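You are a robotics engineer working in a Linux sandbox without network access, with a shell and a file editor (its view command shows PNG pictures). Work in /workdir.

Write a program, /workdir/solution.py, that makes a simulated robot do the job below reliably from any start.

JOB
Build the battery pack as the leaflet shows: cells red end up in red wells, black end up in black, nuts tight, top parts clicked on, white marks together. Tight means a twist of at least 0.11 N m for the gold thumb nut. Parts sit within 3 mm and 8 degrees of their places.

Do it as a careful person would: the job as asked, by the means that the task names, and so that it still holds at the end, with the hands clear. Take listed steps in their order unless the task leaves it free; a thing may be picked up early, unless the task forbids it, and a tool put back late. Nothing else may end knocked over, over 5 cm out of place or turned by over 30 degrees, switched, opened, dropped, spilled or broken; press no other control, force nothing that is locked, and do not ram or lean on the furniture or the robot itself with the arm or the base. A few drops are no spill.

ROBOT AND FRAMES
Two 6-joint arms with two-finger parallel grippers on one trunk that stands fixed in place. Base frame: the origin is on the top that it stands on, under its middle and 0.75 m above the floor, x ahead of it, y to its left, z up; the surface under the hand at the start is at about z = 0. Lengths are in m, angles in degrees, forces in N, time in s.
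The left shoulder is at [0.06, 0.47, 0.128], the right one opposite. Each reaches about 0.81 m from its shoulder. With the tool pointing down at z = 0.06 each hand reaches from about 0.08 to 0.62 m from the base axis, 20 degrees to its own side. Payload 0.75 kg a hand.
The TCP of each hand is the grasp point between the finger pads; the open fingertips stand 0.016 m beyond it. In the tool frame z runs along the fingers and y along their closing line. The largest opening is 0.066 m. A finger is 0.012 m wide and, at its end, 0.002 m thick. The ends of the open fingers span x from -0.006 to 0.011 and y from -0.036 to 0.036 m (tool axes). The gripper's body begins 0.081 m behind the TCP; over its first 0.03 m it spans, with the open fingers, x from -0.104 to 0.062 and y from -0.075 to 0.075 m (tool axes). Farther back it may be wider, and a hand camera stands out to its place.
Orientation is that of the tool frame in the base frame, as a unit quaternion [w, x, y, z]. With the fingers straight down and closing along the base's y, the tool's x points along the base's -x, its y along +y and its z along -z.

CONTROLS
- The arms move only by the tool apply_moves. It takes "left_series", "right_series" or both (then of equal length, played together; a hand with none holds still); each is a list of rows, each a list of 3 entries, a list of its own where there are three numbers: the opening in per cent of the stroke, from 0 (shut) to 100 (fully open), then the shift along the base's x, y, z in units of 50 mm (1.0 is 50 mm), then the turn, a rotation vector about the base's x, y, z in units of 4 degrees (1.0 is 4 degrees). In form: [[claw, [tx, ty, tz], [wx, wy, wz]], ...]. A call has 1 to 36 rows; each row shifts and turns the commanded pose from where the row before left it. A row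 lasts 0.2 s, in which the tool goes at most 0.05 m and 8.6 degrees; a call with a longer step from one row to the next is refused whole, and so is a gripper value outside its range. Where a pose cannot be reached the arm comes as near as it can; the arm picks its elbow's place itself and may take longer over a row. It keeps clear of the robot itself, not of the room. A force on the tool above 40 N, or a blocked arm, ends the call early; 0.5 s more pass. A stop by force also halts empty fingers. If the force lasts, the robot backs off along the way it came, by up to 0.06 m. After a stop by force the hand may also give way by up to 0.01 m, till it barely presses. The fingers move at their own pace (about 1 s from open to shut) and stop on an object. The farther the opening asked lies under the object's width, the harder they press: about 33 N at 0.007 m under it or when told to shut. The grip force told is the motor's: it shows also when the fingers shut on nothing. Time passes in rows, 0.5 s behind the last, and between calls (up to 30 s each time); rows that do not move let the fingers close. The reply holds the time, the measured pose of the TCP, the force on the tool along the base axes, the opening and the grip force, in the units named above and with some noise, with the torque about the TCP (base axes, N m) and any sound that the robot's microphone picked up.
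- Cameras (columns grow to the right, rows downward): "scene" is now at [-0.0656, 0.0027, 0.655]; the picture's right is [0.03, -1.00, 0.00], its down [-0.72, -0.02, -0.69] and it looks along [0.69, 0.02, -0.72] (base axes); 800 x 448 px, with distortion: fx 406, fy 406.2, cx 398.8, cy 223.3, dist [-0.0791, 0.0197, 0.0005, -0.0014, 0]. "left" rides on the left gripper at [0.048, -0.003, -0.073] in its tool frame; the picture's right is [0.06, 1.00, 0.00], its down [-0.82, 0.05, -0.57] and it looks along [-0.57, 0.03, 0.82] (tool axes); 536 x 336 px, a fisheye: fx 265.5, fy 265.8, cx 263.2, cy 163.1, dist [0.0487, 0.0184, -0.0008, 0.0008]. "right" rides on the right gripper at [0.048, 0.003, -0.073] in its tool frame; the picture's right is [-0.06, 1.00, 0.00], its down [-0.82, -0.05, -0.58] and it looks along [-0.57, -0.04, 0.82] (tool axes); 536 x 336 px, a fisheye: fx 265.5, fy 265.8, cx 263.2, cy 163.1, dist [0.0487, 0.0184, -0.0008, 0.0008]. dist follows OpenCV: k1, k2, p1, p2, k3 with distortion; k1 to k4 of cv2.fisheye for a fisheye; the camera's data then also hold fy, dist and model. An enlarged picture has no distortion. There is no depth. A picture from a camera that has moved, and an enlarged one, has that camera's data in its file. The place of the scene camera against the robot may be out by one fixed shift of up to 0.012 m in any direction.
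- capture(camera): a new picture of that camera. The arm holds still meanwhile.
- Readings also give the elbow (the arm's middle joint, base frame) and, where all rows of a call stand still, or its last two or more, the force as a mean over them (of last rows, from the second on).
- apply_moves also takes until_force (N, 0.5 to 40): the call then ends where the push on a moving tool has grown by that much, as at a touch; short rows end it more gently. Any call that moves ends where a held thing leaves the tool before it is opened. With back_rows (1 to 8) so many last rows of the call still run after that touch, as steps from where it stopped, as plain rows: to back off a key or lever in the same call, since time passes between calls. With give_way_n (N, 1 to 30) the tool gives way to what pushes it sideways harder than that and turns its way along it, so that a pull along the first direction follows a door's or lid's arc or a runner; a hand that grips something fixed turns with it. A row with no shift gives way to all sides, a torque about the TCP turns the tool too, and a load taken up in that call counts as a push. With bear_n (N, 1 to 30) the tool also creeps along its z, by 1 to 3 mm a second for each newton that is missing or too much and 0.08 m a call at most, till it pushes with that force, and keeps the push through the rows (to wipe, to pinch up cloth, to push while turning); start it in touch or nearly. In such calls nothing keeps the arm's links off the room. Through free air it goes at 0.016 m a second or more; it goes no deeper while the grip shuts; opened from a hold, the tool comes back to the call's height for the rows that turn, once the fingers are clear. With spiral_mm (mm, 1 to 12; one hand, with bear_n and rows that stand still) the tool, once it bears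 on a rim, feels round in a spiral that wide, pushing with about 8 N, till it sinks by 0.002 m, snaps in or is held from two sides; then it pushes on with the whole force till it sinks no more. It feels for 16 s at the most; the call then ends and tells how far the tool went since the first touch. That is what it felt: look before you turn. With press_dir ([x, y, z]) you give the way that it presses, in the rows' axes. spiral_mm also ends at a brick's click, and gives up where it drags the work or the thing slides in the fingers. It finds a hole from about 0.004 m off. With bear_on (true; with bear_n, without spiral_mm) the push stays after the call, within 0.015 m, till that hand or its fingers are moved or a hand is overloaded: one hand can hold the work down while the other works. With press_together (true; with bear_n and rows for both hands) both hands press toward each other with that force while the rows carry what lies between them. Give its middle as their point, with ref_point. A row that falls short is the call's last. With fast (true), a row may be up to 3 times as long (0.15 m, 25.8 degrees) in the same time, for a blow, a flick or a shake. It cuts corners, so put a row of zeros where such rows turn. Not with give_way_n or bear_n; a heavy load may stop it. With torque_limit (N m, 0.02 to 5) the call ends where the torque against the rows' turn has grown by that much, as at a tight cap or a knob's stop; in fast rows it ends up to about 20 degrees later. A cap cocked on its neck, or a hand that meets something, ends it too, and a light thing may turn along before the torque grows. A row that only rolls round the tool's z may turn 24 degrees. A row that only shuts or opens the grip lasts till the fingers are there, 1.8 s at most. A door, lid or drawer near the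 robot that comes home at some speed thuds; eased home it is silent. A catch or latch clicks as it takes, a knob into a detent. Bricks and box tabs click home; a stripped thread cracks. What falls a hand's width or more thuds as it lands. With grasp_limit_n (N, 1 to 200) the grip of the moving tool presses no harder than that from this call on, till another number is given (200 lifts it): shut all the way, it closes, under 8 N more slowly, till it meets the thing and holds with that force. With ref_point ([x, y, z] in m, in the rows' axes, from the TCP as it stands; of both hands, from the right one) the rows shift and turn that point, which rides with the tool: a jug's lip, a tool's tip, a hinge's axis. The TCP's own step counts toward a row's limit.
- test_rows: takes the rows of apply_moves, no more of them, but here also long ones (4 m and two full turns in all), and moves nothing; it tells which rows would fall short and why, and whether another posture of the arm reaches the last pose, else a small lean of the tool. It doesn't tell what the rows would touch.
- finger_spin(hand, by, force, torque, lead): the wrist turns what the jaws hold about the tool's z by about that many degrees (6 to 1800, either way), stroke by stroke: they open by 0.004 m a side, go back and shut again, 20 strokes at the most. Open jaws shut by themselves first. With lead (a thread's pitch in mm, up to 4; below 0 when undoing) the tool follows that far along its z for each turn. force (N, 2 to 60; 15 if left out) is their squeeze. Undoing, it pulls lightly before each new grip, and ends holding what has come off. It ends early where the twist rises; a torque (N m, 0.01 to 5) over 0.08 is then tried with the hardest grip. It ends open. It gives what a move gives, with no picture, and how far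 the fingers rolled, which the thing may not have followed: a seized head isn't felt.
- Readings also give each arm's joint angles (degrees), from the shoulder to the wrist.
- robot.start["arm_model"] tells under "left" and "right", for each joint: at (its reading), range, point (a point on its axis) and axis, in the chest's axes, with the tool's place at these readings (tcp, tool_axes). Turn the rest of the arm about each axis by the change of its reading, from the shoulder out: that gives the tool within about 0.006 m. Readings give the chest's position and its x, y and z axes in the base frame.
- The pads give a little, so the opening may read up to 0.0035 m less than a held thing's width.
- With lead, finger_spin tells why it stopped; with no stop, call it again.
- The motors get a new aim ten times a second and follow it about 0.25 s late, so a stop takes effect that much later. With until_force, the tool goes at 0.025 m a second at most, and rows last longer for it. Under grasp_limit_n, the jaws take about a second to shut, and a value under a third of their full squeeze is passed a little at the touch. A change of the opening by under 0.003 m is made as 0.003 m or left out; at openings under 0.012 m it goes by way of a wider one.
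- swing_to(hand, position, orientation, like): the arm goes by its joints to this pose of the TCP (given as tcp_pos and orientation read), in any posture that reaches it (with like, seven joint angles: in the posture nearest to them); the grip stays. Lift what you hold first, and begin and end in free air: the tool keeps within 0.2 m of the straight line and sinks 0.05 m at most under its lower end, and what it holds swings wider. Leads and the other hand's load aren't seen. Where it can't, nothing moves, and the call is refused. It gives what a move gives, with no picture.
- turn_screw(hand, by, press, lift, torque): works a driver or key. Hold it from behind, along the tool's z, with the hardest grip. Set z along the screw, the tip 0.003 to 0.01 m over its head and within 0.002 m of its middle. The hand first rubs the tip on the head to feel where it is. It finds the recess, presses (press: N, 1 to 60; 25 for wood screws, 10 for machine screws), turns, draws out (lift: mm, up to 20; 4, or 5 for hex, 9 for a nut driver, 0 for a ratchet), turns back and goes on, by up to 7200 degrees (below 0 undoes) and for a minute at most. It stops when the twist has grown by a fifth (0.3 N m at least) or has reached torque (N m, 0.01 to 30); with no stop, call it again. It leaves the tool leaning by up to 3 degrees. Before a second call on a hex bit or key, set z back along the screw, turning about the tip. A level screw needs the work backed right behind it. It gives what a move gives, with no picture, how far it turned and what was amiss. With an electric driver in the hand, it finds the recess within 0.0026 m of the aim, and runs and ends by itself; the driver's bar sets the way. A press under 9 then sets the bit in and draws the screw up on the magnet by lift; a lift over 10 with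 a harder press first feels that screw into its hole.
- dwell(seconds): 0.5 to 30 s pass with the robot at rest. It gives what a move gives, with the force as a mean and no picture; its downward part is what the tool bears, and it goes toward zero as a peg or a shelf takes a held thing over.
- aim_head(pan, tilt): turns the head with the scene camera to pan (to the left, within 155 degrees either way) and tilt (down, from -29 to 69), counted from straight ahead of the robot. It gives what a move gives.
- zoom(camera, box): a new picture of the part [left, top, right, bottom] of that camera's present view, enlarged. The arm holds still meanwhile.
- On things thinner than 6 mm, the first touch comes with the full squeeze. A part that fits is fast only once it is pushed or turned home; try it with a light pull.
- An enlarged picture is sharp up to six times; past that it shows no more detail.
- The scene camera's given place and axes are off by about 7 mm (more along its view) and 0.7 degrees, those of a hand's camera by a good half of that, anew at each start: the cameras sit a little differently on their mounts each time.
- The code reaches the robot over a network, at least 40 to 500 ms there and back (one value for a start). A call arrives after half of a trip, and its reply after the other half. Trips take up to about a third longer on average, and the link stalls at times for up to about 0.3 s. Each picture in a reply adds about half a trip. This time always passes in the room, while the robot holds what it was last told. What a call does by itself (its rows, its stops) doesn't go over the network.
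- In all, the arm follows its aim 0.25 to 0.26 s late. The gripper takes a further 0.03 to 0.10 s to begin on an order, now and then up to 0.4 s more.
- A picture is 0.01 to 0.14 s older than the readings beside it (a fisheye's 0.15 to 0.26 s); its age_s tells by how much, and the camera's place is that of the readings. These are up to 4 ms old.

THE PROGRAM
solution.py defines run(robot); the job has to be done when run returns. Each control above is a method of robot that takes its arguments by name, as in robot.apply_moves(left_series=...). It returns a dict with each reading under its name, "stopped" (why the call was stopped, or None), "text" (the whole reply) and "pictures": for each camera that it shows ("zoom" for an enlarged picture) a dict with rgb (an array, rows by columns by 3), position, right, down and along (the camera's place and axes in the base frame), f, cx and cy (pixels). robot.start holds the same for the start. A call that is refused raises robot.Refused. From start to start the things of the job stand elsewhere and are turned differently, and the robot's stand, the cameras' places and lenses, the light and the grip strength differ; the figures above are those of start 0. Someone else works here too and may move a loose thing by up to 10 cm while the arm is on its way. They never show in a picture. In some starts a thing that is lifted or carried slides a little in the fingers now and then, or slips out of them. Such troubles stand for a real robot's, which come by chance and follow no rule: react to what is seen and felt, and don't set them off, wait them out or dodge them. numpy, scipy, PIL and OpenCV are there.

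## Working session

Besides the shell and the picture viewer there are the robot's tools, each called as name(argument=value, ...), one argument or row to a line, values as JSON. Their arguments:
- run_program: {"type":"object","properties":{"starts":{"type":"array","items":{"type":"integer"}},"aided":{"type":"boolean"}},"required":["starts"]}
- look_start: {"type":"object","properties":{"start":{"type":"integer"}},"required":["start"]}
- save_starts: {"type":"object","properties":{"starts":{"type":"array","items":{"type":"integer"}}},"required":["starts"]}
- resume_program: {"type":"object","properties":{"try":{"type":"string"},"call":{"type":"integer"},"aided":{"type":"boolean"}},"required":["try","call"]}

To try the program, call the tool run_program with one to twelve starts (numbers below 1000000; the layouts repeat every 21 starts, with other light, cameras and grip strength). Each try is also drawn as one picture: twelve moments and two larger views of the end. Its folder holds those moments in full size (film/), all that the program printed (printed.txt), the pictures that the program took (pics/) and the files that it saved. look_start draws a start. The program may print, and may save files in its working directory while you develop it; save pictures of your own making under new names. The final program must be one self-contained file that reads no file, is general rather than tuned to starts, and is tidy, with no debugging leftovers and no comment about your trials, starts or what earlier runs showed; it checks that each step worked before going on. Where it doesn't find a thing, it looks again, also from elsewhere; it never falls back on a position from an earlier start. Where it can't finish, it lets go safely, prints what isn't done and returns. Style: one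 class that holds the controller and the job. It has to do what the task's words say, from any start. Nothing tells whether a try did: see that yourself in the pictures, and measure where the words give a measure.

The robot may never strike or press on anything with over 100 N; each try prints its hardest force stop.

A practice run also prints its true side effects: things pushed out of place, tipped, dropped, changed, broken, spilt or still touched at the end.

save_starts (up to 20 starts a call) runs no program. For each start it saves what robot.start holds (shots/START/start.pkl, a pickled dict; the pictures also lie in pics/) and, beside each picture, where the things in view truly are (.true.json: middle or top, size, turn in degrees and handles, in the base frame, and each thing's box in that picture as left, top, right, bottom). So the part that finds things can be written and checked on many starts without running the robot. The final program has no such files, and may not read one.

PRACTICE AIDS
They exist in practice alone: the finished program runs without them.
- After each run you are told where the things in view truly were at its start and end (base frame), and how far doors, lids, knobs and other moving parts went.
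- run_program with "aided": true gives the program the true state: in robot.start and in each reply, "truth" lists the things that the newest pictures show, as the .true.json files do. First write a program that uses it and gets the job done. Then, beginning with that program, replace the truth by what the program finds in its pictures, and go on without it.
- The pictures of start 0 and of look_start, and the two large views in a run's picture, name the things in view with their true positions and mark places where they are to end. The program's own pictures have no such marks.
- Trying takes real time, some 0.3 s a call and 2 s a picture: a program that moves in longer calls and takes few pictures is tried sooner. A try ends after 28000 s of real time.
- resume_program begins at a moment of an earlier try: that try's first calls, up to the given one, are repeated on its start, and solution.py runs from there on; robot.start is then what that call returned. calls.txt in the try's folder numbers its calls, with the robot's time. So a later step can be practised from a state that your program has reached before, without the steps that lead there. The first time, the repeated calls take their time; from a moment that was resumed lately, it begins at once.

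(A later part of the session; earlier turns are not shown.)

```bash
cd /workdir && cat src/45_handling.py src/50_job.py
```

```text
    # ------------------------------------------------------------ planning

    def site(self, arm, part, poses, play, aloft=False):
        """All ways for an arm to hold a part at each of these poses, by pose, spin and grasp, with their costs."""
        kind = part.kind
        holds = [Record(T=inverse(arm.grip), width=arm.width, cost=0)] if arm.held is part else kind.grasps
        spun = np.array(poses)[:, None] @ kind.spins
        hands = spun[:, :, None] @ np.array([hold.T for hold in holds])
        cost = posture_cost(arm, hands) + [1 + hold.cost / 2 for hold in holds]
        return Record(arm=arm, shape=kind.shape, holds=holds, poses=spun, play=play, aloft=aloft, hands=hands,
                      cost=cost, least=cost.min(1), known=set(), obstacles=self.obstacles(without=part))

    def examine(self, site, index):
        """What the arm would touch or hide in one way to hold a part, as a cost."""
        arm, T = site.arm, site.hands[index]
        opening = min(site.holds[index[2]].width + site.play, FULL_OPENING)
        bodies = arm_bodies(arm.base, T, opening)
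        cost = crowding(bodies, site.obstacles)
        if cost < BLOCKED:
            away = T @ pose(-40 * Z) if site.aloft else shifted(T, 45 * Z)
            hidden = cast(bodies[2:], self.eye[:3, 3], unit(place(T, [TIP]) - self.eye[:3, 3]))[3][0] >= 0
            cost += (crowding(bodies[:5], obstacle_set([body(site.shape, site.poses[index[:2]])])) + 2 * hidden
                     + (posture_cost(arm, away) + crowding(arm_bodies(arm.base, away, opening), site.obstacles)) / 4)
        return cost

    def cheapest(self, routes):
        """The cheapest of some routes, each a list of legs that carry a part from one site to another."""
        def charge(site, index, cost):
            site.cost[index] += cost
            site.least[index[0]] = site.cost[index[0]].min(0)

        for _ in range(2500):
            totals = [sum(sum(site.least for site in leg).min(1) + 6 for leg in legs) for legs in routes]
            k = np.argmin([total.min() for total in totals])
            if totals[k].min() >= BLOCKED:
                break
            stops = []
            for leg in routes[k]:
                spots = [min(totals[k].argmin(), len(site.poses) - 1) for site in leg]
                hold = sum(site.least[spot] for site, spot in zip(leg, spots)).argmin()
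                stops += [(site, (spot, site.cost[spot, :, hold].argmin(), hold)) for site, spot in zip(leg, spots)]
            unknown = [(site, index) for site, index in stops if index not in site.known]
            for site, index in unknown:
                site.known.add(index)
                charge(site, index, self.examine(site, index) - 1)
            if unknown:
                continue
            meeting = [arm_bodies(site.arm.base, site.hands[index], 40)[4:] for site, index in stops if site.aloft]
            if meeting and crowding(meeting[0], obstacle_set(meeting[1])) > 1:
                charge(*stops[2], 3)
                continue
            return Record(cost=totals[k].min(), stops=[
                Record(arm=site.arm, aloft=site.aloft, T=site.poses[index[:2]], spin=index[1], hold=site.holds[index[2]])
                for site, index in stops])
        return Record(cost=BLOCKED, stops=[])

    def resting_poses(self, part, rests):
        """Poses in which a part could be laid down on free spots of the tray."""
        others = [thing for thing in self.obstacles(without=part).bodies if not among(thing.shape, (TRAY, BENCH))]
        poses = []
        for R, x, y in itertools.product(rests, (-95, -60, 0), range(-360, 361, 45)):
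            for yaw in range(0, 360 // len(part.kind.spins) if abs(R[2, 2]) > 0.9 else 360, 15):
                turned = turn(yaw * Z) @ R
                rise = -(part.shape.points @ turned[2]).min()
                T = self.tray.T @ pose([x, y, rise] - turned @ part.shape.middle * [1, 1, 0], turned)
                points = shifted(T, 1 * Z)
                points = place(points, part.shape.probes) * [1, 1, 0] + (TRAY_FLOOR + 4) * Z
                if gaps(points, others + [body(TRAY_FITTINGS, self.tray.T)], 14).min() > 13:
                    poses.append(T)
        return poses

    def plan(self, part, seat):
        """How to get a part to its seat: directly, from hand to hand, or by laying it down on the way."""
        starts = [self.site(arm, part, [part.T], 14) for arm in self.arms]
        ends = [self.site(arm, part, [seat], 7) for arm in self.arms]
        routes = [self.cheapest([[leg] for leg in zip(starts, ends)])]
        if routes[0].cost > 22 and part.kind is CELL:
            poses = [pose(point, turn(yaw * Z) @ ON_SIDE) @ pose(-CELL.shape.middle) for yaw in range(0, 360, 30)
                     for point in ([430, -130, 170], [430, 130, 170], [480, 0, 220])]
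            aloft = [self.site(arm, part, poses, 20, aloft=True) for arm in self.arms]
            routes.append(self.cheapest([[(starts[a], aloft[a]), (aloft[1 - a], ends[1 - a])] for a in (0, 1)]))
        if min(route.cost for route in routes) > (60 if part.kind is CELL else 22):
            if poses := self.resting_poses(part, part.kind.rests[:1]):
                laid_down = [self.site(arm, part, poses, 14) for arm in self.arms]
                routes.append(self.cheapest([[(starts[a], laid_down[a]), (laid_down[b], ends[b])]
                                             for a, b in itertools.product((0, 1), repeat=2)]))
        return min(routes, key=lambda route: route.cost)

    def way_for_held(self, arm, poses):
        """The best of some poses for the held part, as it truly lies in the fingers."""
        route = self.cheapest([[[self.site(arm, arm.held, poses, 7)]]] if poses else [])
        if not route.stops:
            raise RuntimeError(f'the {arm.name} hand cannot set the {arm.held.kind.name} down as it holds it')
        return route.stops[0]

    # ------------------------------------------------------------ handling

    def region(self, arm, part, *poses):
        """The points that a picture of a part at some poses, and of the fingertips, has to hold."""
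        corners = around(part.shape.middle, (part.shape.high - part.shape.low) / 2 + 8)
        tips = place(arm.T, around(TIP - 10 * Z, [12, arm.opening / 2 + 10, 15]))
        return np.vstack([tips] + [place(T, corners) for T in (part.T, *poses)])

    def forget(self, part):
        self.parts = [one for one in self.parts if one is not part]

    def close_on(self, arm, part, hold):
        """Shuts the fingers on a part and checks by their opening that it is between them."""
        self.set_jaws(arm, 0)
        if not -5 < arm.opening - hold.width < 2.5:
            self.set_jaws(arm, hold.width + 14)
            return False
        off_centre = place(inverse(arm.T) @ part.T @ hold.T, TIP)[1]
        arm.held, arm.width, arm.grip = part, hold.width, pose(-off_centre * Y) @ inverse(arm.T) @ part.T
        return True

    def rise(self, arm, height):
        self.glide(arm, shifted(true_pose(arm, arm.aim), height * Z), 6)
        self.trust(arm)

    def pick(self, part, stop):
        arm, hold = stop.arm, stop.hold
        part.T = stop.T
        rise = place(part.T, part.shape.points)[:, 2].max() - place(part.T @ hold.T, TIP)[2] + 14
        self.park(self.other(arm))
        self.travel(arm, shifted(part.T @ hold.T, rise * Z), hold.width + 14)
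        for doubt in (3, 1):
            self.look(arm, self.region(arm, part), [(part, doubt * np.array([1, 1, 0.8]), doubt)], 1 + doubt)
            if part.score < 0.35:
                self.forget(part)
                raise RuntimeError(f'the {part.kind.name} is no longer where it was')
            level(part)
            T = part.T @ hold.T
            self.settle(arm, shifted(T, (rise - 8) * Z), place(T, TIP) + rise * Z, [1, 1, 4, 1, 1, 1], 3)
        self.nudge(arm, T, place(T, TIP), [0.4, 0.4, 0.5, 0.5, 0.5, 0.5])
        self.settle(arm, T, place(T, TIP), [1, 1, 1, 1.2, 1.2, 1.2], 3)
        grasped = self.close_on(arm, part, hold)
        self.rise(arm, rise + 12)
        if not grasped:
            raise RuntimeError(f'the fingers missed the {part.kind.name}')

    def look_at_held(self, arm, *poses, doubt=1.5, host=None):
        part = arm.held
        twist = 2.5 * doubt * min(1, 40 / part.shape.radius)
        self.look(arm, self.region(arm, part, *poses), [(part, doubt, twist)] + ([(host, 0.3, 0.15)] if host else []),
                  1.5 + doubt)
        if part.score < 0.35:
            raise RuntimeError(f'the {part.kind.name} has slipped')

    def let_go(self, arm, play=8):
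        arm.held = None
        self.set_jaws(arm, arm.width + play)

    def hand_over(self, part, give, take):
        giver, taker = give.arm, take.arm
        self.travel(giver, give.T @ inverse(giver.grip))
        self.look_at_held(giver)
        hold = Record(T=inverse(give.T) @ take.T @ take.hold.T, width=take.hold.width)
        self.travel(taker, part.T @ hold.T @ pose(-45 * Z), hold.width + 24)
        for back in (22, 0):
            self.look(taker, self.region(taker, part), [(part, 1, 1)], 4)
            giver.grip = inverse(giver.T) @ part.T
            T = part.T @ hold.T @ pose(-back * Z)
            self.glide(taker, T, 6)
            self.settle(taker, T, place(T, TIP), [0.8, 0.8, 0.8, 1.2, 1.2, 1.2], 4)
        if not self.close_on(taker, part, hold):
            raise RuntimeError('the second hand missed the cell')
        self.let_go(giver, 22)
        self.glide(giver, giver.T @ pose(-45 * Z), 8)
        self.park(giver)

    def lay_down(self, arm, poses):
        part = arm.held
        T = self.way_for_held(arm, poses).T
        self.travel(arm, shifted(T, 25 * Z) @ inverse(arm.grip))
        self.look_at_held(arm)
        self.glide(arm, shifted(T, 8 * Z) @ inverse(arm.grip), 6)
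        self.settle(arm, shifted(T, 6 * Z) @ inverse(arm.grip), T[:3, 3], [3, 3, 2, 1, 1, 2], 2)
        self.glide(arm, shifted(T, -2 * Z) @ inverse(arm.grip), 3)
        self.let_go(arm, 12)
        part.T = T
        self.rise(arm, 30)
        self.look(arm, self.region(arm, part), [(part, 3, 3)], 5)

    def bear(self, arm, point, force):
        """Pushes straight down at a point with a force and eases off again; returns how low the hand went."""
        load = np.degrees(jacobian(arm.base, arm.aim + arm.errors[:6], point)[:3]).T @ (-force * Z)
        shares = np.linspace(0, 1, int(force / 3) + 2)[1:, None]
        self.drive(arm, [arm.aim] * len(shares), 3, shares * load)
        self.note('bear', arm)
        lowest = arm.T
        self.drive(arm, [arm.aim] * len(shares), 1, (1 - shares) * load)
        return lowest

    def insert(self, arm, target):
        """Lowers the held part into its seat past each of its gates, feeling for the way where it is stopped."""
        part, host = arm.held, self.host(target)
        spin = part.kind.spins[self.way_for_held(arm, [self.seat(target)]).spin]
        foot = part.shape.middle - np.sign(target.T[2, 2]) * (part.shape.high - part.shape.low)[2] / 2 * Z
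        long = norm(part.shape.high[:2]) / 60
        turns = [0.7 / max(long, 1)] * 2 + [3 if len(part.kind.spins) > 2 else 0.3 / long]

        def seat():
            return self.seat(target) @ spin

        def offset():
            return np.r_[place(part.T, foot) - place(seat(), foot), twist_between(seat(), part.T)[5]]

        def aim(height, lead=np.zeros(3)):
            T = shifted(about(seat()[:3, 3], lead[2] * Z) @ seat(), [*lead[:2], height])
            return T @ inverse(arm.grip), place(T, foot)

        def look(doubt):
            self.look_at_held(arm, seat(), doubt=doubt, host=host)
            self.note('looked', arm, seat())

        def feel(gate):
            lead = np.zeros(3)
            for k in range(16):
                self.nudge(arm, *aim(gate - min(3 + k, 5), lead), [0.15, 0.15, 1, *turns], 3)
                self.note('feel', arm, seat())
                if offset()[2] < gate - 2:
                    break
                spot = 0.4 * np.sqrt(k) * np.array([np.cos(1.1 * k), np.sin(1.1 * k), 0])
                lead = lead + np.clip(spot - offset()[[0, 1, 3]], -1.5, 1.5) * [1, 1, turns[2] < 3]
                lead = spot + np.clip(lead - spot, [-2.5, -2.5, -1], [2.5, 2.5, 1])
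            self.trust(arm)

        self.travel(arm, aim(part.kind.gates[0] + 28)[0])
        look(2)
        for gate in part.kind.gates:
            for attempt in range(5):
                if offset()[2] < gate - 1.5:
                    break
                if attempt == 4:
                    raise RuntimeError(f'the {part.kind.name} does not go into its place')
                self.glide(arm, aim(gate + 9)[0], 6)
                self.settle(arm, *aim(gate + 7), [0.8, 0.8, 2, *turns], 3)
                look(0.6)
                self.settle(arm, *aim(gate + 3.5), [0.5, 0.5, 1.5, *turns], 3)
                feel(gate)
                look(0.6)
        if part.kind is not NUT:
            self.glide(arm, aim(-1)[0], 3)
            self.note('down', arm, seat())
            self.bear(arm, aim(0)[1], part.kind.push)
            self.note('pushed', arm, seat())

    # ------------------------------------------------------------ the job

    def host(self, target):
        """The seated part that a place lies on, if it does not lie on the holder."""
        return next((part for part in self.parts if part.place and part.kind is target.on), None)

    def seat(self, target):
        return (self.host(target) or self.holder).T @ target.T

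    def filled(self, target):
        return any(part.place is target for part in self.parts)

    def miss(self, part, target):
        """How far a part lies from a place: sideways, in height, and by its turn."""
        seat = self.seat(target)
        shift = middle(part) - place(seat, part.shape.middle)
        if len(part.kind.spins) > 2:
            return norm(shift[:2]), shift[2], angle(part.T[:3, 2], seat[:3, 2])
        return norm(shift[:2]), shift[2], min(apart(part.T, seat @ spin)[1] for spin in part.kind.spins)

    def confirm(self, arm, part, target):
        """Looks whether a part that was let go sits in its place."""
        self.look(arm, self.region(arm, part), [(part, 1.5, 2)], 3)
        aside, high, turned = self.miss(part, target)
        self.note('miss', part, target)
        if part.score < 0.35:
            self.forget(part)
        elif aside < 2.5 and high < 2 and turned < 5:
            part.place = target

    def bring(self, target):
        """Takes a loose part to a place, or one stage nearer to it."""
        seat = self.seat(target)
        parts = sorted(self.loose(target.kind), key=lambda part: norm(middle(part) - seat[:3, 3]))
        if not parts:
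            raise RuntimeError(f'no loose {target.kind.name} is in sight')
        route, part = min(((self.plan(part, seat), part) for part in parts[:2]), key=lambda pair: pair[0].cost)
        self.note('plan', route)
        if not route.stops:
            raise RuntimeError(f'no way was found to bring a {target.kind.name} to its place')
        first, *stages, last = route.stops
        self.pick(part, first)
        if stages and not stages[0].aloft:
            return self.lay_down(first.arm, [stages[0].T])
        if stages:
            self.hand_over(part, *stages)
        self.insert(last.arm, target)
        self.let_go(last.arm)
        part.T = shifted(part.T, -self.miss(part, target)[1] * Z * 0.5)
        self.rise(last.arm, 35)
        self.confirm(last.arm, part, target)

    def recover(self):
        """Frees both hands and takes them out of the way."""
        for arm in self.arms:
            part = arm.held
            if part and arm.opening < arm.width - 5:
                self.forget(part)
                self.let_go(arm, 14)
            elif part:
                self.rise(arm, 40)
                self.lay_down(arm, self.resting_poses(part, part.kind.rests))
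            self.park(arm)

    def fill(self, target):
        for _ in range(8):
            try:
                self.survey()
                if not self.filled(target):
                    self.bring(target)
                if self.filled(target):
                    return
            except RuntimeError as trouble:
                print(f'Trying again, as {trouble}.')
                self.recover()
        raise RuntimeError(f'{target.name} is not done')

    def prepare(self):
        for arm in self.arms:
            goal = joint_angles(arm.shoulder, pose([330, 620 * arm.side, 260], tool(30 * arm.side, 0)))
            raised = arm.read - 8 * np.eye(6)[1]
            self.drive(arm, [*np.linspace(arm.read, raised, 4)[1:], *np.linspace(raised, goal, 22)[1:]])
            self.trust(arm)
        self.find_fixtures()
        self.survey()
        for arm in self.arms:
            self.calibrate(arm)

    def build(self):
        self.prepare()
        for target in PLACES:
            self.fill(target)
```

```bash
cd /workdir && cat dev/wrap.py dev/snap.sh dev/lib.py dev/ed.py; cat dev/e13.py; ls dev runs
```

```text
import pickle, time, traceback
np.set_printoptions(precision=2, suppress=True, linewidth=200)
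_out = []
def print(*a): _out.append(' '.join(str(x) for x in a).replace('np.float64', '').replace('np.int64', ''))
def r2(x): return np.round(np.asarray(x, float), 2)
class Dev(PackBuilder):
    def __init__(s, robot):
        s.log = []; s.ready = []; s.n = 0; s.start = {k: v for k, v in robot.start.items()}
        if SNAP: s.robot = robot; restore(s, SNAP)
        else: super().__init__(robot)
    def call(s, control, **kw):
        pre = {a.name: dict(aim=a.aim.copy(), way=a.way.copy(), command=a.command.copy(), read=a.read.copy()) for a in s.arms}
        r = super().call(control, **kw); s.n += 1
        d = {k: v for k, v in r.items() if k != 'pictures'}
        d['pictures'] = {c: {k: v for k, v in p.items() if k != 'rgb'} for c, p in r.get('pictures', {}).items()}
        d.update(control=control, args=kw, pre=pre, who=[f.name for f in traceback.extract_stack()[-8:-1]], post={a.name: dict(read=a.read.copy(), T=a.T.copy()) for a in s.arms})
        s.log.append(d)
        if r.get('stopped'): print(s.n, 'STOPPED', r['stopped'])
        snd = [l for l in r.get('text', '').split('\n') if any(w in l for w in ('sound', 'heard', 'click', 'thud', 'crack', 'microphone'))]
        if snd: print(s.n, 'SOUND', snd)
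        return r
    def learn(s, arm, free, view):
        m = arm.mount; q = free.step @ inverse(free.prior) @ free.step; super().learn(arm, free, view); s.last = free
        if q > 25: print(s.n, '  SURPRISE', round(q))
        if not s.parts or arm.name not in s.ready: print(s.n, '  cal', r2(free.step), r2(twist_between(m, arm.mount)))
    def look(s, arm, points, subjects, reach=3):
        before = [p.T.copy() for p, _, _ in subjects]; g = arm.grip.copy() if arm.held else None
        v = super().look(arm, points, subjects, reach)
        print(s.n, '  look', arm.name[0], r2(s.last.step), *[(p.kind.name, round(p.score, 2), r2(twist_between(b if p is not arm.held else g, p.T if p is not arm.held else arm.grip)).tolist()) for (p, _, _), b in zip(subjects, before)])
        return v
    def calibrate(s, arm):
        super().calibrate(arm); s.ready.append(arm.name); print(s.n, 'calib', arm.name, arm.errors[:9], 'mount', twist_between(arm.given_mount, arm.mount))
    def note(s, what, *a):
        if what == 'plan':
            print(s.n, 'plan', round(a[0].cost, 1), [(t.arm.name, round(angle(-(t.T @ t.hold.T)[:3, 2], Z)), round(t.hold.width), joint_angles(t.arm.base, t.T @ t.hold.T).round().astype(int).tolist()) for t in a[0].stops]); return
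        if what == 'mount': print(s.n, 'mount', r2(twist_between(a[0].given_mount, a[0].mount)), [r2(agreement([v], t)).tolist() for v, t in a[1]]); s.pairs = None; return
        if what == 'miss': print(s.n, '  miss', r2(s.miss(*a)), 'holder', r2(twist_between(s.tray.T, s.holder.T)[[0, 1, 5]])); return
        if what == 'bear': print(s.n, '    bear', r2(twist_between(true_pose(a[0], a[0].aim), a[0].T)), s.log[-1][a[0].name + '_wrist_force']); return
        arm, seat = a[:2]; part = a[2] if len(a) > 2 else arm.held
        h = (part.shape.high - part.shape.low)[2] / 2
        foot = part.shape.middle - h * Z * np.sign(seat[2, 2])
        last = [e for e in s.log if arm.name + '_wrist_force' in e][-1]
        print(s.n, '   ', what, place(part.T, foot) - place(seat, foot), twist_between(seat, part.T)[3:], 'F', last[arm.name + '_wrist_force'], 'open', round(arm.opening, 1))
    def fill(s, target):
        k = [i for i, p in enumerate(PLACES) if p is target][0]
        open(f'snap_{k}.txt', 'w').write(f'{s.n} ' + snapshot(s)); print(s.n, '=====', k, target.name, 'cpu', round(time.process_time()))
        super().fill(target)
    def build(s):
        if not SNAP: s.prepare()
        for target in PLACES[:UPTO]:
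            if not s.filled(target): s.fill(target)
    def save(s):
        pickle.dump(s.log, open('log.pkl', 'wb')); pickle.dump(s.start, open('start.pkl', 'wb'))
def run(robot):
    b = Dev(robot)
    try: b.build()
    except Exception: print(traceback.format_exc()[-1500:])
    finally: b.save(); print('calls', b.n, 'cpu', round(time.process_time())); open('dev.txt', 'w').write('\n'.join(_out) + '\n')

import io, base64, zlib
def _named():
    out = {}
    for k, v in globals().items():
        if isinstance(v, Record) and k.isupper():
            out[k] = v
            if hasattr(v, 'shape') and k != 'BASE': out[k + '.shape'] = v.shape
    for k, v in enumerate(FINGERTIPS + FINGER_ROOTS + [l for _, l in LINKS]): out['arm%d' % k] = v
    for k, v in enumerate(PLACES): out['place%d' % k] = v
    return out
def snapshot(s):
    ids = {id(v): k for k, v in _named().items()}; f = io.BytesIO()
    class P(pickle.Pickler):
        def persistent_id(_, o): return ids.get(id(o)) if isinstance(o, Record) else None
    d = {k: v for k, v in vars(s).items() if k not in ('robot', 'log', 'start', 'last')}
    d['lenses'] = {c: {**p, 'rgb': np.zeros(p['rgb'].shape[:2] + (0,))} for c, p in s.lenses.items()}
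    P(f).dump(d); return base64.b64encode(zlib.compress(f.getvalue())).decode()
def restore(s, text):
    names = _named()
    class U(pickle.Unpickler):
        def persistent_load(_, k): return names[k]
    vars(s).update(U(io.BytesIO(zlib.decompress(base64.b64decode(text)))).load())
SNAP, UPTO = None, 99
#!/bin/bash
# snap.sh run_dir k -> dev/snap.py
cd /workdir; python3 - "$@" <<'P'
import sys
n,t=open(f'runs/{sys.argv[1]}/snap_{sys.argv[2]}.txt').read().split()
open('dev/snap.py','w').write(f'SNAP = {t!r}\n'); print('call',n)
P
import glob,pickle,sys,time,json
import subprocess
_t=''.join(open(f).read() for f in sorted(glob.glob('/workdir/src/*.py')))+open('/workdir/dev/wrap.py').read()
open('/tmp/all.py','w').write(_t); exec(compile(_t,'/tmp/all.py','exec'))
_logprint=print
del print
np.set_printoptions(precision=2,suppress=True,linewidth=190)
sys.path.append('/workdir'); from mont import mont
def load(run,start):
    d=f'/workdir/runs/{run:03d}_start{start}'; L=pickle.load(open(d+'/log.pkl','rb'))
    files=sorted(f for f in glob.glob(d+'/pics/*.png') if not f.split('/')[-1].startswith('000'))
    k=len(files)-sum(len(e['pictures']) for e in L)
    for e in L:
        for c,p in e['pictures'].items():
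            p['file']=files[k]; p['rgb']=cv2.imread(files[k])[...,::-1].copy(); k+=1
    return L
def draw(view,bodies=None,scale=1,allpts=False):
    im=np.clip(view.rgb[...,::-1],0,255).astype(np.uint8); im=cv2.resize(im,None,fx=scale,fy=scale,interpolation=cv2.INTER_CUBIC)
    for b in (view.scene if bodies is None else bodies):
        loc=b.shape.points if allpts else visible_edges(view,b).local
        for p in project(view,place(b.T,loc)):
            cv2.circle(im,tuple(int(round(16*((v+.5)*scale-.5))) for v in np.clip(p,-1e3,1e4)),10,(255,0,255),-1,cv2.LINE_AA,4)
    return im

_build0=Dev.build
class End(BaseException): pass
class Replay:
    class Refused(Exception): pass
    def __init__(s,run,start,upto=10**9):
        s.L=load(run,start); s.k=0; s.upto=upto; s.start=pickle.load(open(f'/workdir/runs/{run:03d}_start{start}/start.pkl','rb'))
    def __getattr__(s,name):
        def f(**kw):
            if s.k>=min(len(s.L),s.upto): raise End
            e=s.L[s.k]
            if e['control']!=name or e['args'].get('camera')!=kw.get('camera'):
                print('diverged at',s.k+1,e['control'],name); raise End
            s.k+=1; return e
        return f
def replay(run,start,upto=10**9,cls=None):
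    globals().update(SNAP=None,UPTO=99); Dev.build=_build0
    exec(open(f'/workdir/runs/{run:03d}_start{start}/solution.py').read().split('SNAP, UPTO = None, 99')[1],globals())
    b=(cls or Dev)(Replay(run,start,upto))
    globals()['print']=_logprint
    try: b.build()
    except End: pass
    except RuntimeError as e: _logprint('RuntimeError',e)
    finally: del globals()['print']
    return b
def sub(f,a,b):
    f=f if '/' in f else [x for x in __import__('glob').glob('/workdir/src/*') if f in x][0]
    s=open(f).read(); assert s.count(a)==1,(f,a,s.count(a)); open(f,'w').write(s.replace(a,b))
def build(s):
    target = PLACES[11]; arm = s.arms[0]; part = [p for p in s.parts if p.kind is NUT and p.T[2, 3] > 80][0]
    def truth():
        s.call('zoom', camera='scene', box=[300, 150, 500, 260]); t = s.log[-1].get('truth') or []
        print([(x['name'][:9], x['centre'], x['yaw']) for x in t if 'nut' in x['name'] and x['centre'][2] > .05 or 'holder' in x['name']])
    call = s.call; extra = {}
    s.call = lambda c, **kw: call(c, **kw, **(extra if c == 'apply_moves' else {}))
    def show():
        e = s.log[-1]; M = np.array(e['left_moment'])
        print(s.n, 'at', round(twist_between(T, arm.T)[5], 1), 'lag', r2(twist_between(true_pose(arm, arm.aim), arm.T)), 'M', M, 'Mtool', round(M @ arm.T[:3, 2], 3), 'F', e['left_wrist_force'], round(arm.opening, 1))
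    def swing(T, centre, a, b, force, step=7.5, **kw):
        n = int(abs(b - a) / step) + 1
        path = [reading_for(arm, about(centre, x * Z) @ T) for x in np.linspace(a, b, n + 1)[1:]]
        loads = [np.degrees(jacobian(arm.base, q + arm.errors[:6], centre)[:3]).T @ (-force * Z) for q in path]
        extra.update(kw)
        try: s.drive(arm, path, 2, np.array(loads))
        except RuntimeError: print(s.log[-1]['text'][:300])
        extra.clear(); show(); truth()
    centre = part.T[:3, 3] + 7 * Z
    s.call('apply_moves', left_series=[[arm.claw, [0, 0, 0], [0, 0, 0]]], grasp_limit_n=200)
    s.close_on(arm, part, Record(T=inverse(part.T) @ arm.T, width=22)); s.trust(arm)
    T = arm.T
    swing(T, centre, 0, -155, 4, torque_limit=0.1)
    s.call('dwell', seconds=0.5); show()
    for k in range(3):
        a = twist_between(T, arm.T)[5]
        if a < -150: break
        swing(T, centre, a, -158, 4, torque_limit=0.1)
Dev.build = build
dev:
P.json
P_new.json
a1.py
a2.py
a3.py
a4.py
a5.py
a6.py
ae.py
ba0.py
ba1.py
ba2.py
base0.py
e1.py
e10.py
e11.py
e12.py
e13.py
e2.py
e3.py
e4.py
e5.py
e6.py
e7.py
e8.py
e9.py
ed.py
fg.py
fg2.py
kin0.py
lib.py
m1.py
m2.py
m3.py
m4.py
models.py
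ov.py
p1.py
q1.py
r1.py
r2.py
r3.py
r4.py
s1.py
snap.py
snap.sh
t1.py
t2.py
t3.py
t4.py
t5.py
wrap.py
x1.py

runs:
002_start1
003_start0
004_start0
005_start0
006_start0
006_start1
007_start15
007_start24
007_start3
007_start36
008_start1
008_start7
009_start1
009_start11
009_start12
009_start17
009_start19
009_start4
009_start7
009_start8
009_start9
010_start9
011_start9
012_start9
013_start9
014_start0
014_start9
015_start0
015_start1
015_start2
015_start3
015_start4
015_start5
016_start9
017_start9
018_start9
019_start9
020_start9
021_start9
```

View /workdir/start0/pics/000_scene.png

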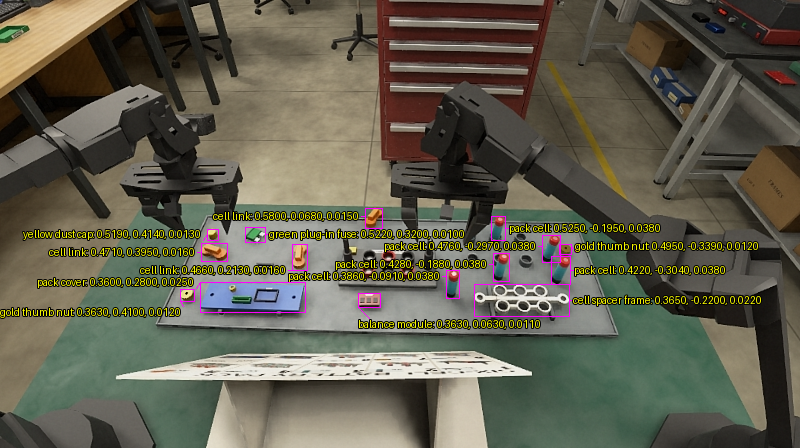

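```bash
cd /workdir && cat runs/014_start9/dev.txt | cut -c1-170 | sed -n 1,400p | grep -v '  look\|  cal' | head -230; ls runs/014_start9 v | head -60
```

```text
41 calib left [  0.79  -0.09   0.14  -3.31  -1.01  -0.11 -16.73   4.37   0.  ] mount [ 4.87  0.56 -9.55 -0.25  0.32 -0.32]
53 calib right [ -1.08  -0.23   0.02   3.47  -2.29  -1.75 -23.78  -4.74   0.12] mount [ 2.93  0.46  1.68  0.07 -0.28  0.46]
53 ===== 0 a cell in a red well cpu 14
56 plan 8.6 [('left', 35, 18, [-45, 21, 100, -32, 32, 52]), ('left', 35, 18, [-41, 37, 69, -17, 41, 28])]
79     feel [-0.6  -0.28 12.07] [-0.08  0.46 -2.21] F [1.8, -2.3, 3.9] open 17.0
80     feel [-0.34  0.02 11.18] [-0.1   0.43 -2.26] F [2.9, -2.7, 3.8] open 17.0
83     down [ 1.06 -2.04  0.6 ] [-0.42 -0.08  0.23] F [8.8, -5.5, 8.5] open 17.0
84     bear [-0.17 -0.65  1.41  0.24  0.16 -0.18] [4.8, -4.1, 15.8]
85     pushed [ 0.27 -0.41  0.18] [0.2  0.23 0.05] F [-4.9, 3.6, 5.2] open 17.0
89   miss [0.51 0.28 0.94] holder [-0.04 -0.03  0.01]
89 ===== 1 a cell in a red well cpu 18
92 plan 8.7 [('right', 40, 18, [22, 24, 97, 46, 36, -70]), ('right', 40, 18, [47, 50, 48, 24, 48, -38])]
119     feel [ 0.78  0.51 11.91] [ 0.27  0.18 -0.05] F [2.9, 3.5, 4.0] open 16.9
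122     down [0.69 0.62 1.98] [-0.06 -0.18  0.25] F [1.4, 1.7, 3.9] open 16.9
123     bear [-0.12 -0.04  1.33 -0.37 -0.01  0.38] [-3.6, -5.1, 10.8]
124     pushed [ 0.4   0.35 -0.06] [-0.25 -0.18  0.32] F [-5.3, -7.8, 2.8] open 16.9
128   miss [0.25 0.15 0.48] holder [ 2.12  2.59 -1.35]
128 ===== 2 a cell in a red well cpu 23
131 plan 8.9 [('right', 34, 18, [29, 36, 73, 16, 39, -26]), ('right', 35, 18, [55, 42, 61, -28, 53, 54])]
155     feel [ 0.5   0.21 12.02] [ 0.18  0.2  -0.69] F [-0.2, 0.9, 4.4] open 17.0
156     feel [-0.41  0.33 10.67] [ 0.04  0.2  -0.63] F [-0.1, -0.5, 3.2] open 17.0
159     down [-0.37  0.53 -0.35] [-0.18  0.01  0.09] F [2.7, 4.2, 5.7] open 17.0
160     bear [-0.3   0.1   0.88 -0.15  0.04 -0.37] [-1.8, -3.7, 13.0]
161     pushed [-0.2   0.42 -0.15] [-0.36 -0.06  0.28] F [0.7, 2.6, 4.5] open 16.9
165   miss [1.17 0.25 2.21] holder [ 2.28  2.62 -1.28]
165 ===== 3 a cell in a black well cpu 28
168 plan 17.2 [('right', 34, 18, [23, 31, 82, 22, 37, -36]), ('right', 56, 18, [34, 29, 65, 50, 52, 96]), ('left', 56, 18, [-34, 27, 69, -51, 50, -95]), ('left', 35, 18, 
214     feel [-0.55 -1.25 12.55] [-0.05 -0.03  0.16] F [-3.2, 3.5, 2.2] open 17.0
215     feel [-0.67  0.39 11.39] [ 0.38 -0.   -0.19] F [-10.1, 7.5, 0.3] open 17.0
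218     down [ 0.63 -0.61  0.31] [-0.03 -0.09 -0.06] F [2.1, -1.6, 5.3] open 17.0
219     bear [ 0.3  -0.36  0.53 -0.2   0.03 -0.1 ] [7.0, -5.5, 15.7]
220     pushed [ 0.22 -0.4  -0.46] [-0.21  0.14  0.2 ] F [-6.8, 5.2, 3.9] open 17.0
224   miss [ 0.65 -0.96  0.39] holder [ 2.33  2.57 -1.29]
224 ===== 4 a cell in a black well cpu 40
227 plan 18.0 [('right', 34, 18, [2, 37, 73, 36, 72, 80]), ('right', 56, 18, [59, 37, 60, -17, 28, 2]), ('left', 55, 18, [-20, 34, 65, -54, 93, 103]), ('left', 35, 18, [-
282     feel [ 0.04 -0.47 11.42] [-0.25 -0.29  2.19] F [16.7, -13.9, 0.1] open 17.0
285     down [ 1.29 -1.54 10.98] [-0.81 -0.82  0.16] F [-14.0, 12.5, 3.1] open 17.0
286     bear [-0.68  1.8   0.63  0.16  0.23 -0.4 ] [-7.3, 6.4, 6.7]
287     pushed [-0.25  1.62 -0.24] [-0.03  0.31 -0.16] F [-5.0, 5.1, 1.3] open 17.0
291   miss [ 0.98 -0.82  2.69] holder [ 2.07  2.61 -1.34]
291 ===== 5 a cell in a black well cpu 55
294 plan 15.4 [('right', 35, 18, [7, 36, 75, 35, 77, 72]), ('right', 56, 18, [59, 37, 60, -17, 28, 2]), ('left', 55, 18, [-20, 35, 65, -54, 93, -76]), ('left', 35, 18, [-
343     feel [-2.03  1.1  12.29] [-0.14  0.7  -1.36] F [-11.9, 9.8, -0.1] open 17.0
344     feel [ 0.55 -0.31 11.99] [-0.76 -0.14 -2.7 ] F [-7.0, 4.8, 1.1] open 17.0
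347     down [ 0.07 -3.48  2.25] [-0.63 -0.15 -0.07] F [2.8, -1.3, 3.3] open 17.0
348     bear [-1.2  -1.93  0.93 -0.3   0.01 -0.19] [2.2, -3.0, 14.1]
349     pushed [-0.55 -1.68 -0.29] [-0.43  0.15  0.03] F [1.9, -1.2, 5.5] open 17.0
353   miss [ 0.14 -0.5   1.14] holder [ 2.29  2.61 -1.34]
353 ===== 6 the spacer frame cpu 63
356 plan 9.5 [('right', 40, 59, [12, 19, 115, 54, 51, 65]), ('right', 40, 59, [37, 45, 59, 38, 55, 113])]
384     feel [ 0.42 -0.53 36.05] [-0.21  1.3   0.1 ] F [-5.3, -3.0, 2.6] open 57.6
385     feel [ 0.59 -1.59 31.04] [-0.6   2.12  0.03] F [-14.4, -9.9, -1.8] open 57.6
397     feel [ 1.44 -0.73 22.65] [ 0.55 -1.27 -0.22] F [12.6, 5.4, 0.9] open 57.6
398     feel [ 1.44 -0.9  20.89] [ 0.53 -1.36 -0.46] F [15.1, 8.1, -0.4] open 57.6
399     feel [ 0.99 -0.93 18.8 ] [ 0.69 -1.68 -0.19] F [12.8, 6.1, -1.3] open 57.6
402     down [0.43 0.25 0.4 ] [ 0.29 -0.04 -0.21] F [-13.0, -13.2, 1.4] open 57.6
403     bear [ 0.13  0.2   0.88  0.2   0.23 -0.19] [-9.0, -10.6, 7.7]
404     pushed [0.27 0.31 0.05] [ 0.23  0.4  -0.18] F [-13.9, -13.0, 0.8] open 57.6
408   miss [ 0.51 -0.28  0.29] holder [ 0.37  3.67 -1.94]
408 ===== 7 a link cpu 69
411 plan 9.8 [('left', 38, 32, [-20, 34, 88, -40, 71, -62]), ('left', 40, 32, [-38, 45, 53, -37, 61, -113])]
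438     feel [-0.03  0.59  2.69] [-0.52 -0.03  0.37] F [19.7, -14.5, -2.2] open 32.8
441     down [0.35 0.82 3.5 ] [-0.59 -0.21  0.29] F [-15.3, 10.6, -1.4] open 32.8
442     bear [-0.82  2.02  1.84  0.01 -0.07 -0.41] [-8.4, 6.2, 7.1]
443     pushed [-0.78  0.39  1.7 ] [-0.17  0.03 -0.2 ] F [-6.2, 5.0, 0.1] open 32.8
447   miss [0.35 0.02 1.31] holder [ 0.22  3.71 -2.11]
447 ===== 8 a link cpu 74
450 plan 8.3 [('left', 35, 32, [-17, 12, 123, -54, 35, -82]), ('left', 35, 32, [-36, 41, 58, -32, 64, -113])]
476     feel [-0.04  0.06  3.97] [ 0.11  1.28 -0.46] F [-12.7, 7.6, -1.2] open 32.8
479     down [ 0.93 -0.46 -0.19] [-0.29  0.15  0.21] F [16.7, -10.9, 3.1] open 32.8
480     bear [-0.1   0.69  0.84 -0.28  0.15  0.23] [12.5, -9.9, 10.0]
481     pushed [-0.01  0.57 -0.12] [-0.21  0.28  0.34] F [9.5, -5.7, 0.6] open 32.8
485   miss [ 0.42 -0.09  0.91] holder [ 0.31  3.67 -2.1 ]
485 ===== 9 a link cpu 77
488 plan 7.4 [('left', 28, 32, [7, 33, 86, -29, 72, -63]), ('left', 30, 32, [-34, 38, 62, -28, 66, -113])]
513     feel [ 0.58 -0.65  7.03] [-0.65  0.27 -0.29] F [-1.7, 1.6, 3.9] open 33.0
514     feel [ 0.55 -0.43  7.  ] [-0.54  0.65  0.1 ] F [-12.7, 9.3, 1.6] open 33.0
515     feel [ 0.55 -0.43  6.9 ] [-0.54  0.65  0.1 ] F [1.7, -1.2, 7.4] open 33.0
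516     feel [ 0.8  -0.29  6.85] [-0.72  0.62  0.03] F [7.0, -5.1, 8.8] open 33.0
517     feel [-0.34  0.07  7.06] [-0.97  0.88 -0.47] F [7.1, -5.0, 7.7] open 33.0
518     feel [-0.02  0.13  7.17] [-1.64  1.36  0.08] F [8.3, -6.6, 9.2] open 33.0
519     feel [-0.09  0.15  7.25] [-1.55  1.42 -0.03] F [-7.1, 5.1, 3.1] open 33.0
520     feel [0.49 0.13 6.97] [-1.64  1.36  0.08] F [0.9, 0.6, 7.8] open 33.0
521     feel [0.87 0.05 6.96] [-1.64  1.15 -0.03] F [3.7, -2.4, 7.5] open 33.0
522     feel [-0.23  1.04  6.85] [-1.55  1.56 -0.07] F [-6.8, 5.2, 3.6] open 33.0
523     feel [-0.32  1.03  6.85] [-1.57  1.58  0.01] F [3.8, -2.9, 6.8] open 33.0
524     feel [-0.15  0.52  6.95] [-1.9   1.55 -0.06] F [-4.7, 3.5, 4.4] open 33.0
525     feel [ 0.86 -0.21  6.99] [-2.05  1.4  -0.02] F [-2.9, 2.2, 5.3] open 33.0
526     feel [ 2.24 -0.96  7.43] [-2.29  1.26  0.36] F [7.3, -4.0, 9.4] open 33.0
527     feel [ 1.14 -0.43  7.  ] [-2.15  1.29 -0.07] F [5.4, -3.1, 7.6] open 33.0
528     feel [0.09 0.74 7.11] [-1.88  1.62  0.17] F [0.4, 0.7, 5.8] open 33.0
540     feel [-0.04 -0.81  7.71] [-0.46 -1.13  0.58] F [14.1, -11.1, 2.3] open 33.0
541     feel [ 0.34 -0.88  7.89] [-0.47 -1.52  0.44] F [14.6, -10.9, 3.3] open 33.0
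542     feel [-0.96 -0.35  7.74] [-0.28 -1.52 -0.15] F [6.4, -4.6, 0.9] open 33.0
543     feel [-0.4   0.23  7.68] [-0.13 -1.63  0.05] F [8.4, -6.4, 1.0] open 33.0
544     feel [-0.3   0.33  7.78] [-0.13 -1.63  0.05] F [8.0, -6.6, 1.0] open 33.0
545     feel [-0.64  0.39  7.81] [ 0.05 -1.6   0.12] F [-5.2, 3.2, -2.4] open 33.0
546     feel [ 0.34 -0.34  8.16] [ 0.13 -2.03  0.07] F [6.4, -3.7, 0.7] open 33.0
547     feel [ 2.14 -0.64  8.68] [-0.04 -2.48  0.29] F [13.2, -8.7, 3.3] open 33.0
548     feel [1.16 0.1  8.25] [-0.03 -2.59  0.51] F [9.6, -7.4, 0.9] open 33.0
549     feel [0.43 0.29 8.34] [ 0.05 -2.4   0.28] F [8.7, -7.5, 0.6] open 33.0
550     feel [-0.71 -0.17  8.18] [-0.11 -2.25  0.24] F [13.7, -10.4, 3.8] open 33.0
551     feel [-0.7  -0.19  8.29] [-0.12 -2.32  0.01] F [12.3, -8.8, 2.8] open 33.0
552     feel [ 0.12 -0.99  8.39] [-0.53 -2.54  0.17] F [13.0, -8.5, 1.8] open 33.0
553     feel [ 0.8  -0.52  7.93] [-0.36 -2.47  0.4 ] F [4.1, -3.1, 0.1] open 33.0
554     feel [ 0.74 -0.18  7.89] [-0.28 -2.55  0.42] F [13.6, -10.8, 2.9] open 33.0
555     feel [-0.64  0.73  8.28] [-0.27 -2.55  0.43] F [15.5, -11.4, 2.7] open 33.0
567     feel [-1.02  0.94  2.58] [ 0.92  2.14 -0.54] F [-14.5, 10.7, -0.5] open 33.0
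570     down [ 1.48 -0.8   0.62] [-0.1  -0.16  0.03] F [14.7, -9.1, 2.5] open 33.0
571     bear [-0.6   0.63  1.8  -0.01 -0.08  0.03] [13.0, -9.8, 9.8]
572     pushed [-0.43  0.56  0.86] [ 0.06 -0.11  0.19] F [-3.6, 3.0, -2.2] open 33.0
576   miss [0.22 0.16 0.57] holder [-4.44 -0.6   0.7 ]
576 ===== 10 the cover cpu 83
579 plan 9.1 [('left', 36, 56, [-26, 24, 106, 36, 69, 49]), ('left', 40, 56, [-36, 38, 65, -38, 57, -111])]
607     feel [ 0.36 -0.29 13.37] [-0.21  0.26 -0.08] F [-1.2, 1.7, 3.3] open 55.0
608     feel [-0.44 -0.61 11.93] [-0.39  0.59 -0.11] F [-6.8, 3.8, 0.4] open 55.0
611     down [ 0.53 -0.32  2.58] [-0.3  -0.03 -0.01] F [0.5, -0.2, 6.6] open 55.0
612     bear [ 0.45 -0.41  3.47 -0.52  0.02 -0.02] [8.4, -3.3, 13.8]
613     pushed [ 0.54 -0.51  2.54] [-0.55 -0.08  0.11] F [0.2, 1.2, 5.7] open 55.0
617   miss [1.45 1.77 0.35] holder [-4.47 -0.67  0.74]
calls 617 cpu 89
runs/014_start9:
calls.txt
dev.txt
film
film.png
log.pkl
pics
printed.txt
snap_0.txt
snap_1.txt
snap_10.txt
snap_11.txt
snap_2.txt
snap_3.txt
snap_4.txt
snap_5.txt
snap_6.txt
snap_7.txt
snap_8.txt
snap_9.txt
solution.py
start.pkl

v:
a.png
b.png
l
l17.png
l7.png
m0.png
m12.png
m18.png
m6.png
```

```bash
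cd /workdir && ls -la v v/l | head -50; cat shots/0/pics/*scene*.true.json 2>/dev/null | head -c 3000; ls shots shots/0
```

```text
-rw-r--r-- 1 agent agent 1326 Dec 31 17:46 v/l

v:
total 15996
drwxr-xr-x 2 agent agent    4096 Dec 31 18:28 .
drwxr-xr-x 9 agent agent    4096 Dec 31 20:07 ..
-rw-r--r-- 1 agent agent 2217664 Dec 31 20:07 a.png
-rw-r--r-- 1 agent agent 1510372 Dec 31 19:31 b.png
-rw-r--r-- 1 agent agent    1326 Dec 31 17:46 l
-rw-r--r-- 1 agent agent  736806 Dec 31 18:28 l17.png
-rw-r--r-- 1 agent agent  600021 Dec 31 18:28 l7.png
-rw-r--r-- 1 agent agent 3384180 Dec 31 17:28 m0.png
-rw-r--r-- 1 agent agent 3369491 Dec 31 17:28 m12.png
-rw-r--r-- 1 agent agent 1192530 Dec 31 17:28 m18.png
-rw-r--r-- 1 agent agent 3340727 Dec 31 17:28 m6.png
{"time_s": 0.0, "things": [{"name": "pack cell", "centre": [0.525, -0.14, 0.038], "size": [0.018, 0.018, 0.065], "yaw": 90.0, "tilt": 0, "foot_top_z": [0.005, 0.07]}, {"name": "pack cell", "centre": [0.525, -0.195, 0.038], "size": [0.018, 0.018, 0.065], "yaw": 90.0, "tilt": 0, "foot_top_z": [0.005, 0.07], "box": [491, 216, 505, 240]}, {"name": "pack cell", "centre": [0.476, -0.297, 0.038], "size": [0.018, 0.018, 0.065], "yaw": 104.0, "tilt": 0, "foot_top_z": [0.005, 0.07], "box": [542, 235, 560, 262]}, {"name": "pack cell", "centre": [0.386, -0.091, 0.038], "size": [0.018, 0.018, 0.065], "yaw": 46.0, "tilt": 0, "foot_top_z": [0.005, 0.07], "box": [446, 270, 459, 298]}, {"name": "pack cell", "centre": [0.428, -0.188, 0.038], "size": [0.018, 0.018, 0.065], "yaw": 61.0, "tilt": 0, "foot_top_z": [0.005, 0.07], "box": [493, 253, 509, 281]}, {"name": "pack cell", "centre": [0.422, -0.304, 0.038], "size": [0.018, 0.018, 0.065], "yaw": 133.0, "tilt": 0, "foot_top_z": [0.005, 0.07], "box": [551, 256, 570, 284]}, {"name": "cell spacer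 frame", "centre": [0.365, -0.22, 0.022], "size": [0.177, 0.059, 0.01], "yaw": 90.0, "tilt": 0, "foot_top_z": [0.017, 0.027], "box": [474, 284, 569, 316]}, {"name": "cell link", "centre": [0.466, 0.213, 0.016], "size": [0.025, 0.058, 0.022], "yaw": -84.0, "tilt": 0, "foot_top_z": [0.005, 0.027], "box": [292, 244, 307, 270]}, {"name": "cell link", "centre": [0.58, 0.068, 0.015], "size": [0.025, 0.058, 0.022], "yaw": -112.0, "tilt": 9, "foot_top_z": [-0.001, 0.031], "box": [365, 208, 382, 228]}, {"name": "cell link", "centre": [0.471, 0.395, 0.016], "size": [0.025, 0.058, 0.022], "yaw": 162.0, "tilt": 0, "foot_top_z": [0.005, 0.027], "box": [201, 243, 227, 261]}, {"name": "pack cover", "centre": [0.36, 0.28, 0.025], "size": [0.184, 0.056, 0.015], "yaw": 90.0, "tilt": 0, "foot_top_z": [0.017, 0.032], "box": [200, 282, 305, 312]}, {"name": "gold thumb nut", "centre": [0.495, -0.339, 0.012], "size": [0.022, 0.022, 0.014], "yaw": -142.0, "tilt": 0, "foot_top_z": [0.005, 0.019], "box": [559, 244, 571, 254]}, {"name": "gold thumb nut", "centre": [0.363, 0.41, 0.012], "size": [0.022, 0.022, 0.014], "yaw": 16.0, "tilt": 0, "foot_top_z": [0.005, 0.019], "box": [180, 289, 194, 301]}, {"name": "balance module", "centre": [0.363, 0.063, 0.011], "size": [0.04, 0.025, 0.012], "yaw": 92.0, "tilt": 0, "foot_top_z": [0.005, 0.017], "box": [358, 293, 380, 307]}, {"name": "green plug-in fuse", "centre": [0.522, 0.32, 0.01], "size": [0.03, 0.01, 0.031], "yaw": 157.0, "tilt": 88, "foot_top_z": [0.004, 0.016], "box": [245, 227, 265, 242]}, {"name": "yellow dust cap", "centre": [0.519, 0.414, 0.013], "size": [0.018, 0.018, 0.016], "yaw": 89.0, "tilt": 0, "foot_top_z": [0.005, 0.021], "box": [207, 229, 218, 240]}]}shots:
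0
1
10
11
12
13
14
15
16
17
18
19
2
3
4
5
6
7
8
9

shots/0:
pics
start.pkl
```

View /workdir/v/l7.png

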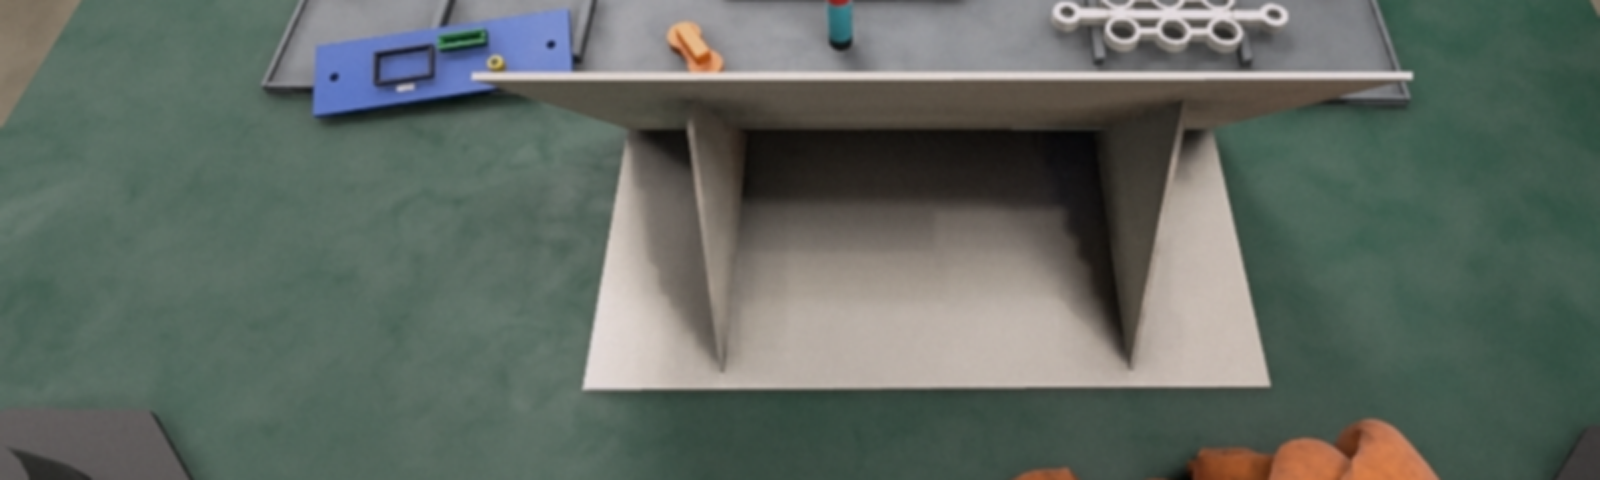

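```bash
cd /workdir && cat dev/r2.py dev/r4.py mont.py; grep -n "look" runs/014_start9/dev.txt | tail -12 | cut -c1-200
```

```text
exec(open('/workdir/dev/lib.py').read())
run,st=map(int,sys.argv[1:3]); want=list(map(int,sys.argv[3:])); ims=[]
class D(Dev):
    def look(s,*a,**k):
        v=super().look(*a,**k)
        if s.n in want: ims.extend(draw(x) for x in v)
        return v
b=replay(run,st,max(want),cls=D)
mont([np.hstack([cv2.copyMakeBorder(a,0,536-448,0,0,0),b]) for a,b in zip(ims[::2],ims[1::2])],'v/a.png',1)
exec(open('/workdir/dev/lib.py').read())
import re
run=int(sys.argv[1]); upto=int(sys.argv[2]); pat=sys.argv[3]
for st in map(int,sys.argv[4:]):
    _out.clear(); b=replay(run,st,upto); print('--',st); print('\n'.join(l for l in _out if re.search(pat,l)))
import sys,cv2,numpy as np
def mont(files,out,cols=2,scale=1.0):
    ims=[cv2.imread(f) if isinstance(f,str) else f for f in files]
    ims=[cv2.resize(i,None,fx=scale,fy=scale,interpolation=cv2.INTER_AREA if scale<1 else cv2.INTER_CUBIC) if scale!=1 else i.copy() for i in ims]
    for f,i in zip(files,ims):
        if isinstance(f,str): cv2.putText(i,f.split('/')[-1][:-4],(3,14),0,0.5,(0,255,255),1)
    h=max(i.shape[0] for i in ims);w=max(i.shape[1] for i in ims)
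    rows=(len(ims)+cols-1)//cols
    M=np.zeros((rows*h,cols*w,3),np.uint8)
    for k,i in enumerate(ims): M[k//cols*h:k//cols*h+i.shape[0],k%cols*w:k%cols*w+i.shape[1]]=i
    cv2.imwrite(out,M); print(M.shape)
if __name__=='__main__':
    mont(sys.argv[4:],sys.argv[1],int(sys.argv[2]),float(sys.argv[3]))
223:569   look l [ 1.12  0.06 -1.19  0.09 -0.18  0.11] ('link', (0.7), [0.02, -0.03, 0.18, 0.07, 0.52, -0.08])
224:569     looked [0.78 0.61 1.14] [ 0.73  1.85 -0.42] F [-14.5, 10.7, -0.5] open 33.0
228:576   look l [-0.04 -0.02 -0.32  0.04  0.   -0.02] ('link', (0.7), [0.28, -0.31, -0.27, 0.2, -0.12, 0.25])
232:582   look l [ 0.88  1.01 -0.72 -0.08  0.21  0.05] ('cover', (0.63), [0.37, 0.64, -0.56, 0.02, -0.11, -0.04])
233:587   look l [ 0.06 -0.11 -0.12 -0.01  0.05  0.07] ('cover', (0.62), [0.04, 0.02, -0.1, 0.02, 0.05, 0.01])
234:599   look l [-0.22 -0.24  0.21  0.04 -0.19  0.12] ('cover', (0.63), [-0.18, -0.08, 0.16, 0.48, -0.29, 0.58])
235:599     looked [ 0.12 -0.64 46.13] [ 0.58 -1.03  0.47] F [-15.4, 11.5, -3.2] open 55.0
236:603   look l [-0.16  0.11  0.26  0.07 -0.12  0.08] ('cover', (0.65), [0.05, 0.01, -0.07, -0.07, 0.03, -0.02])
237:603     looked [ 0.45  0.02 20.72] [0.02 0.02 0.09] F [-1.8, 0.4, 3.2] open 55.0
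240:610   look l [-0.23  0.34  0.35 -0.03 -0.09  0.04] ('cover', (0.68), [0.15, -0.0, -0.18, 0.4, 0.05, 0.36])
241:610     looked [-0.71 -0.99 11.92] [-0.29 -0.02 -0.04] F [-6.8, 3.8, 0.4] open 55.0
245:617   look l [-0.1  -0.3  -0.45  0.13  0.08  0.01] ('cover', (0.75), [0.28, -0.54, 0.5, 0.67, -0.24, -0.11])
```

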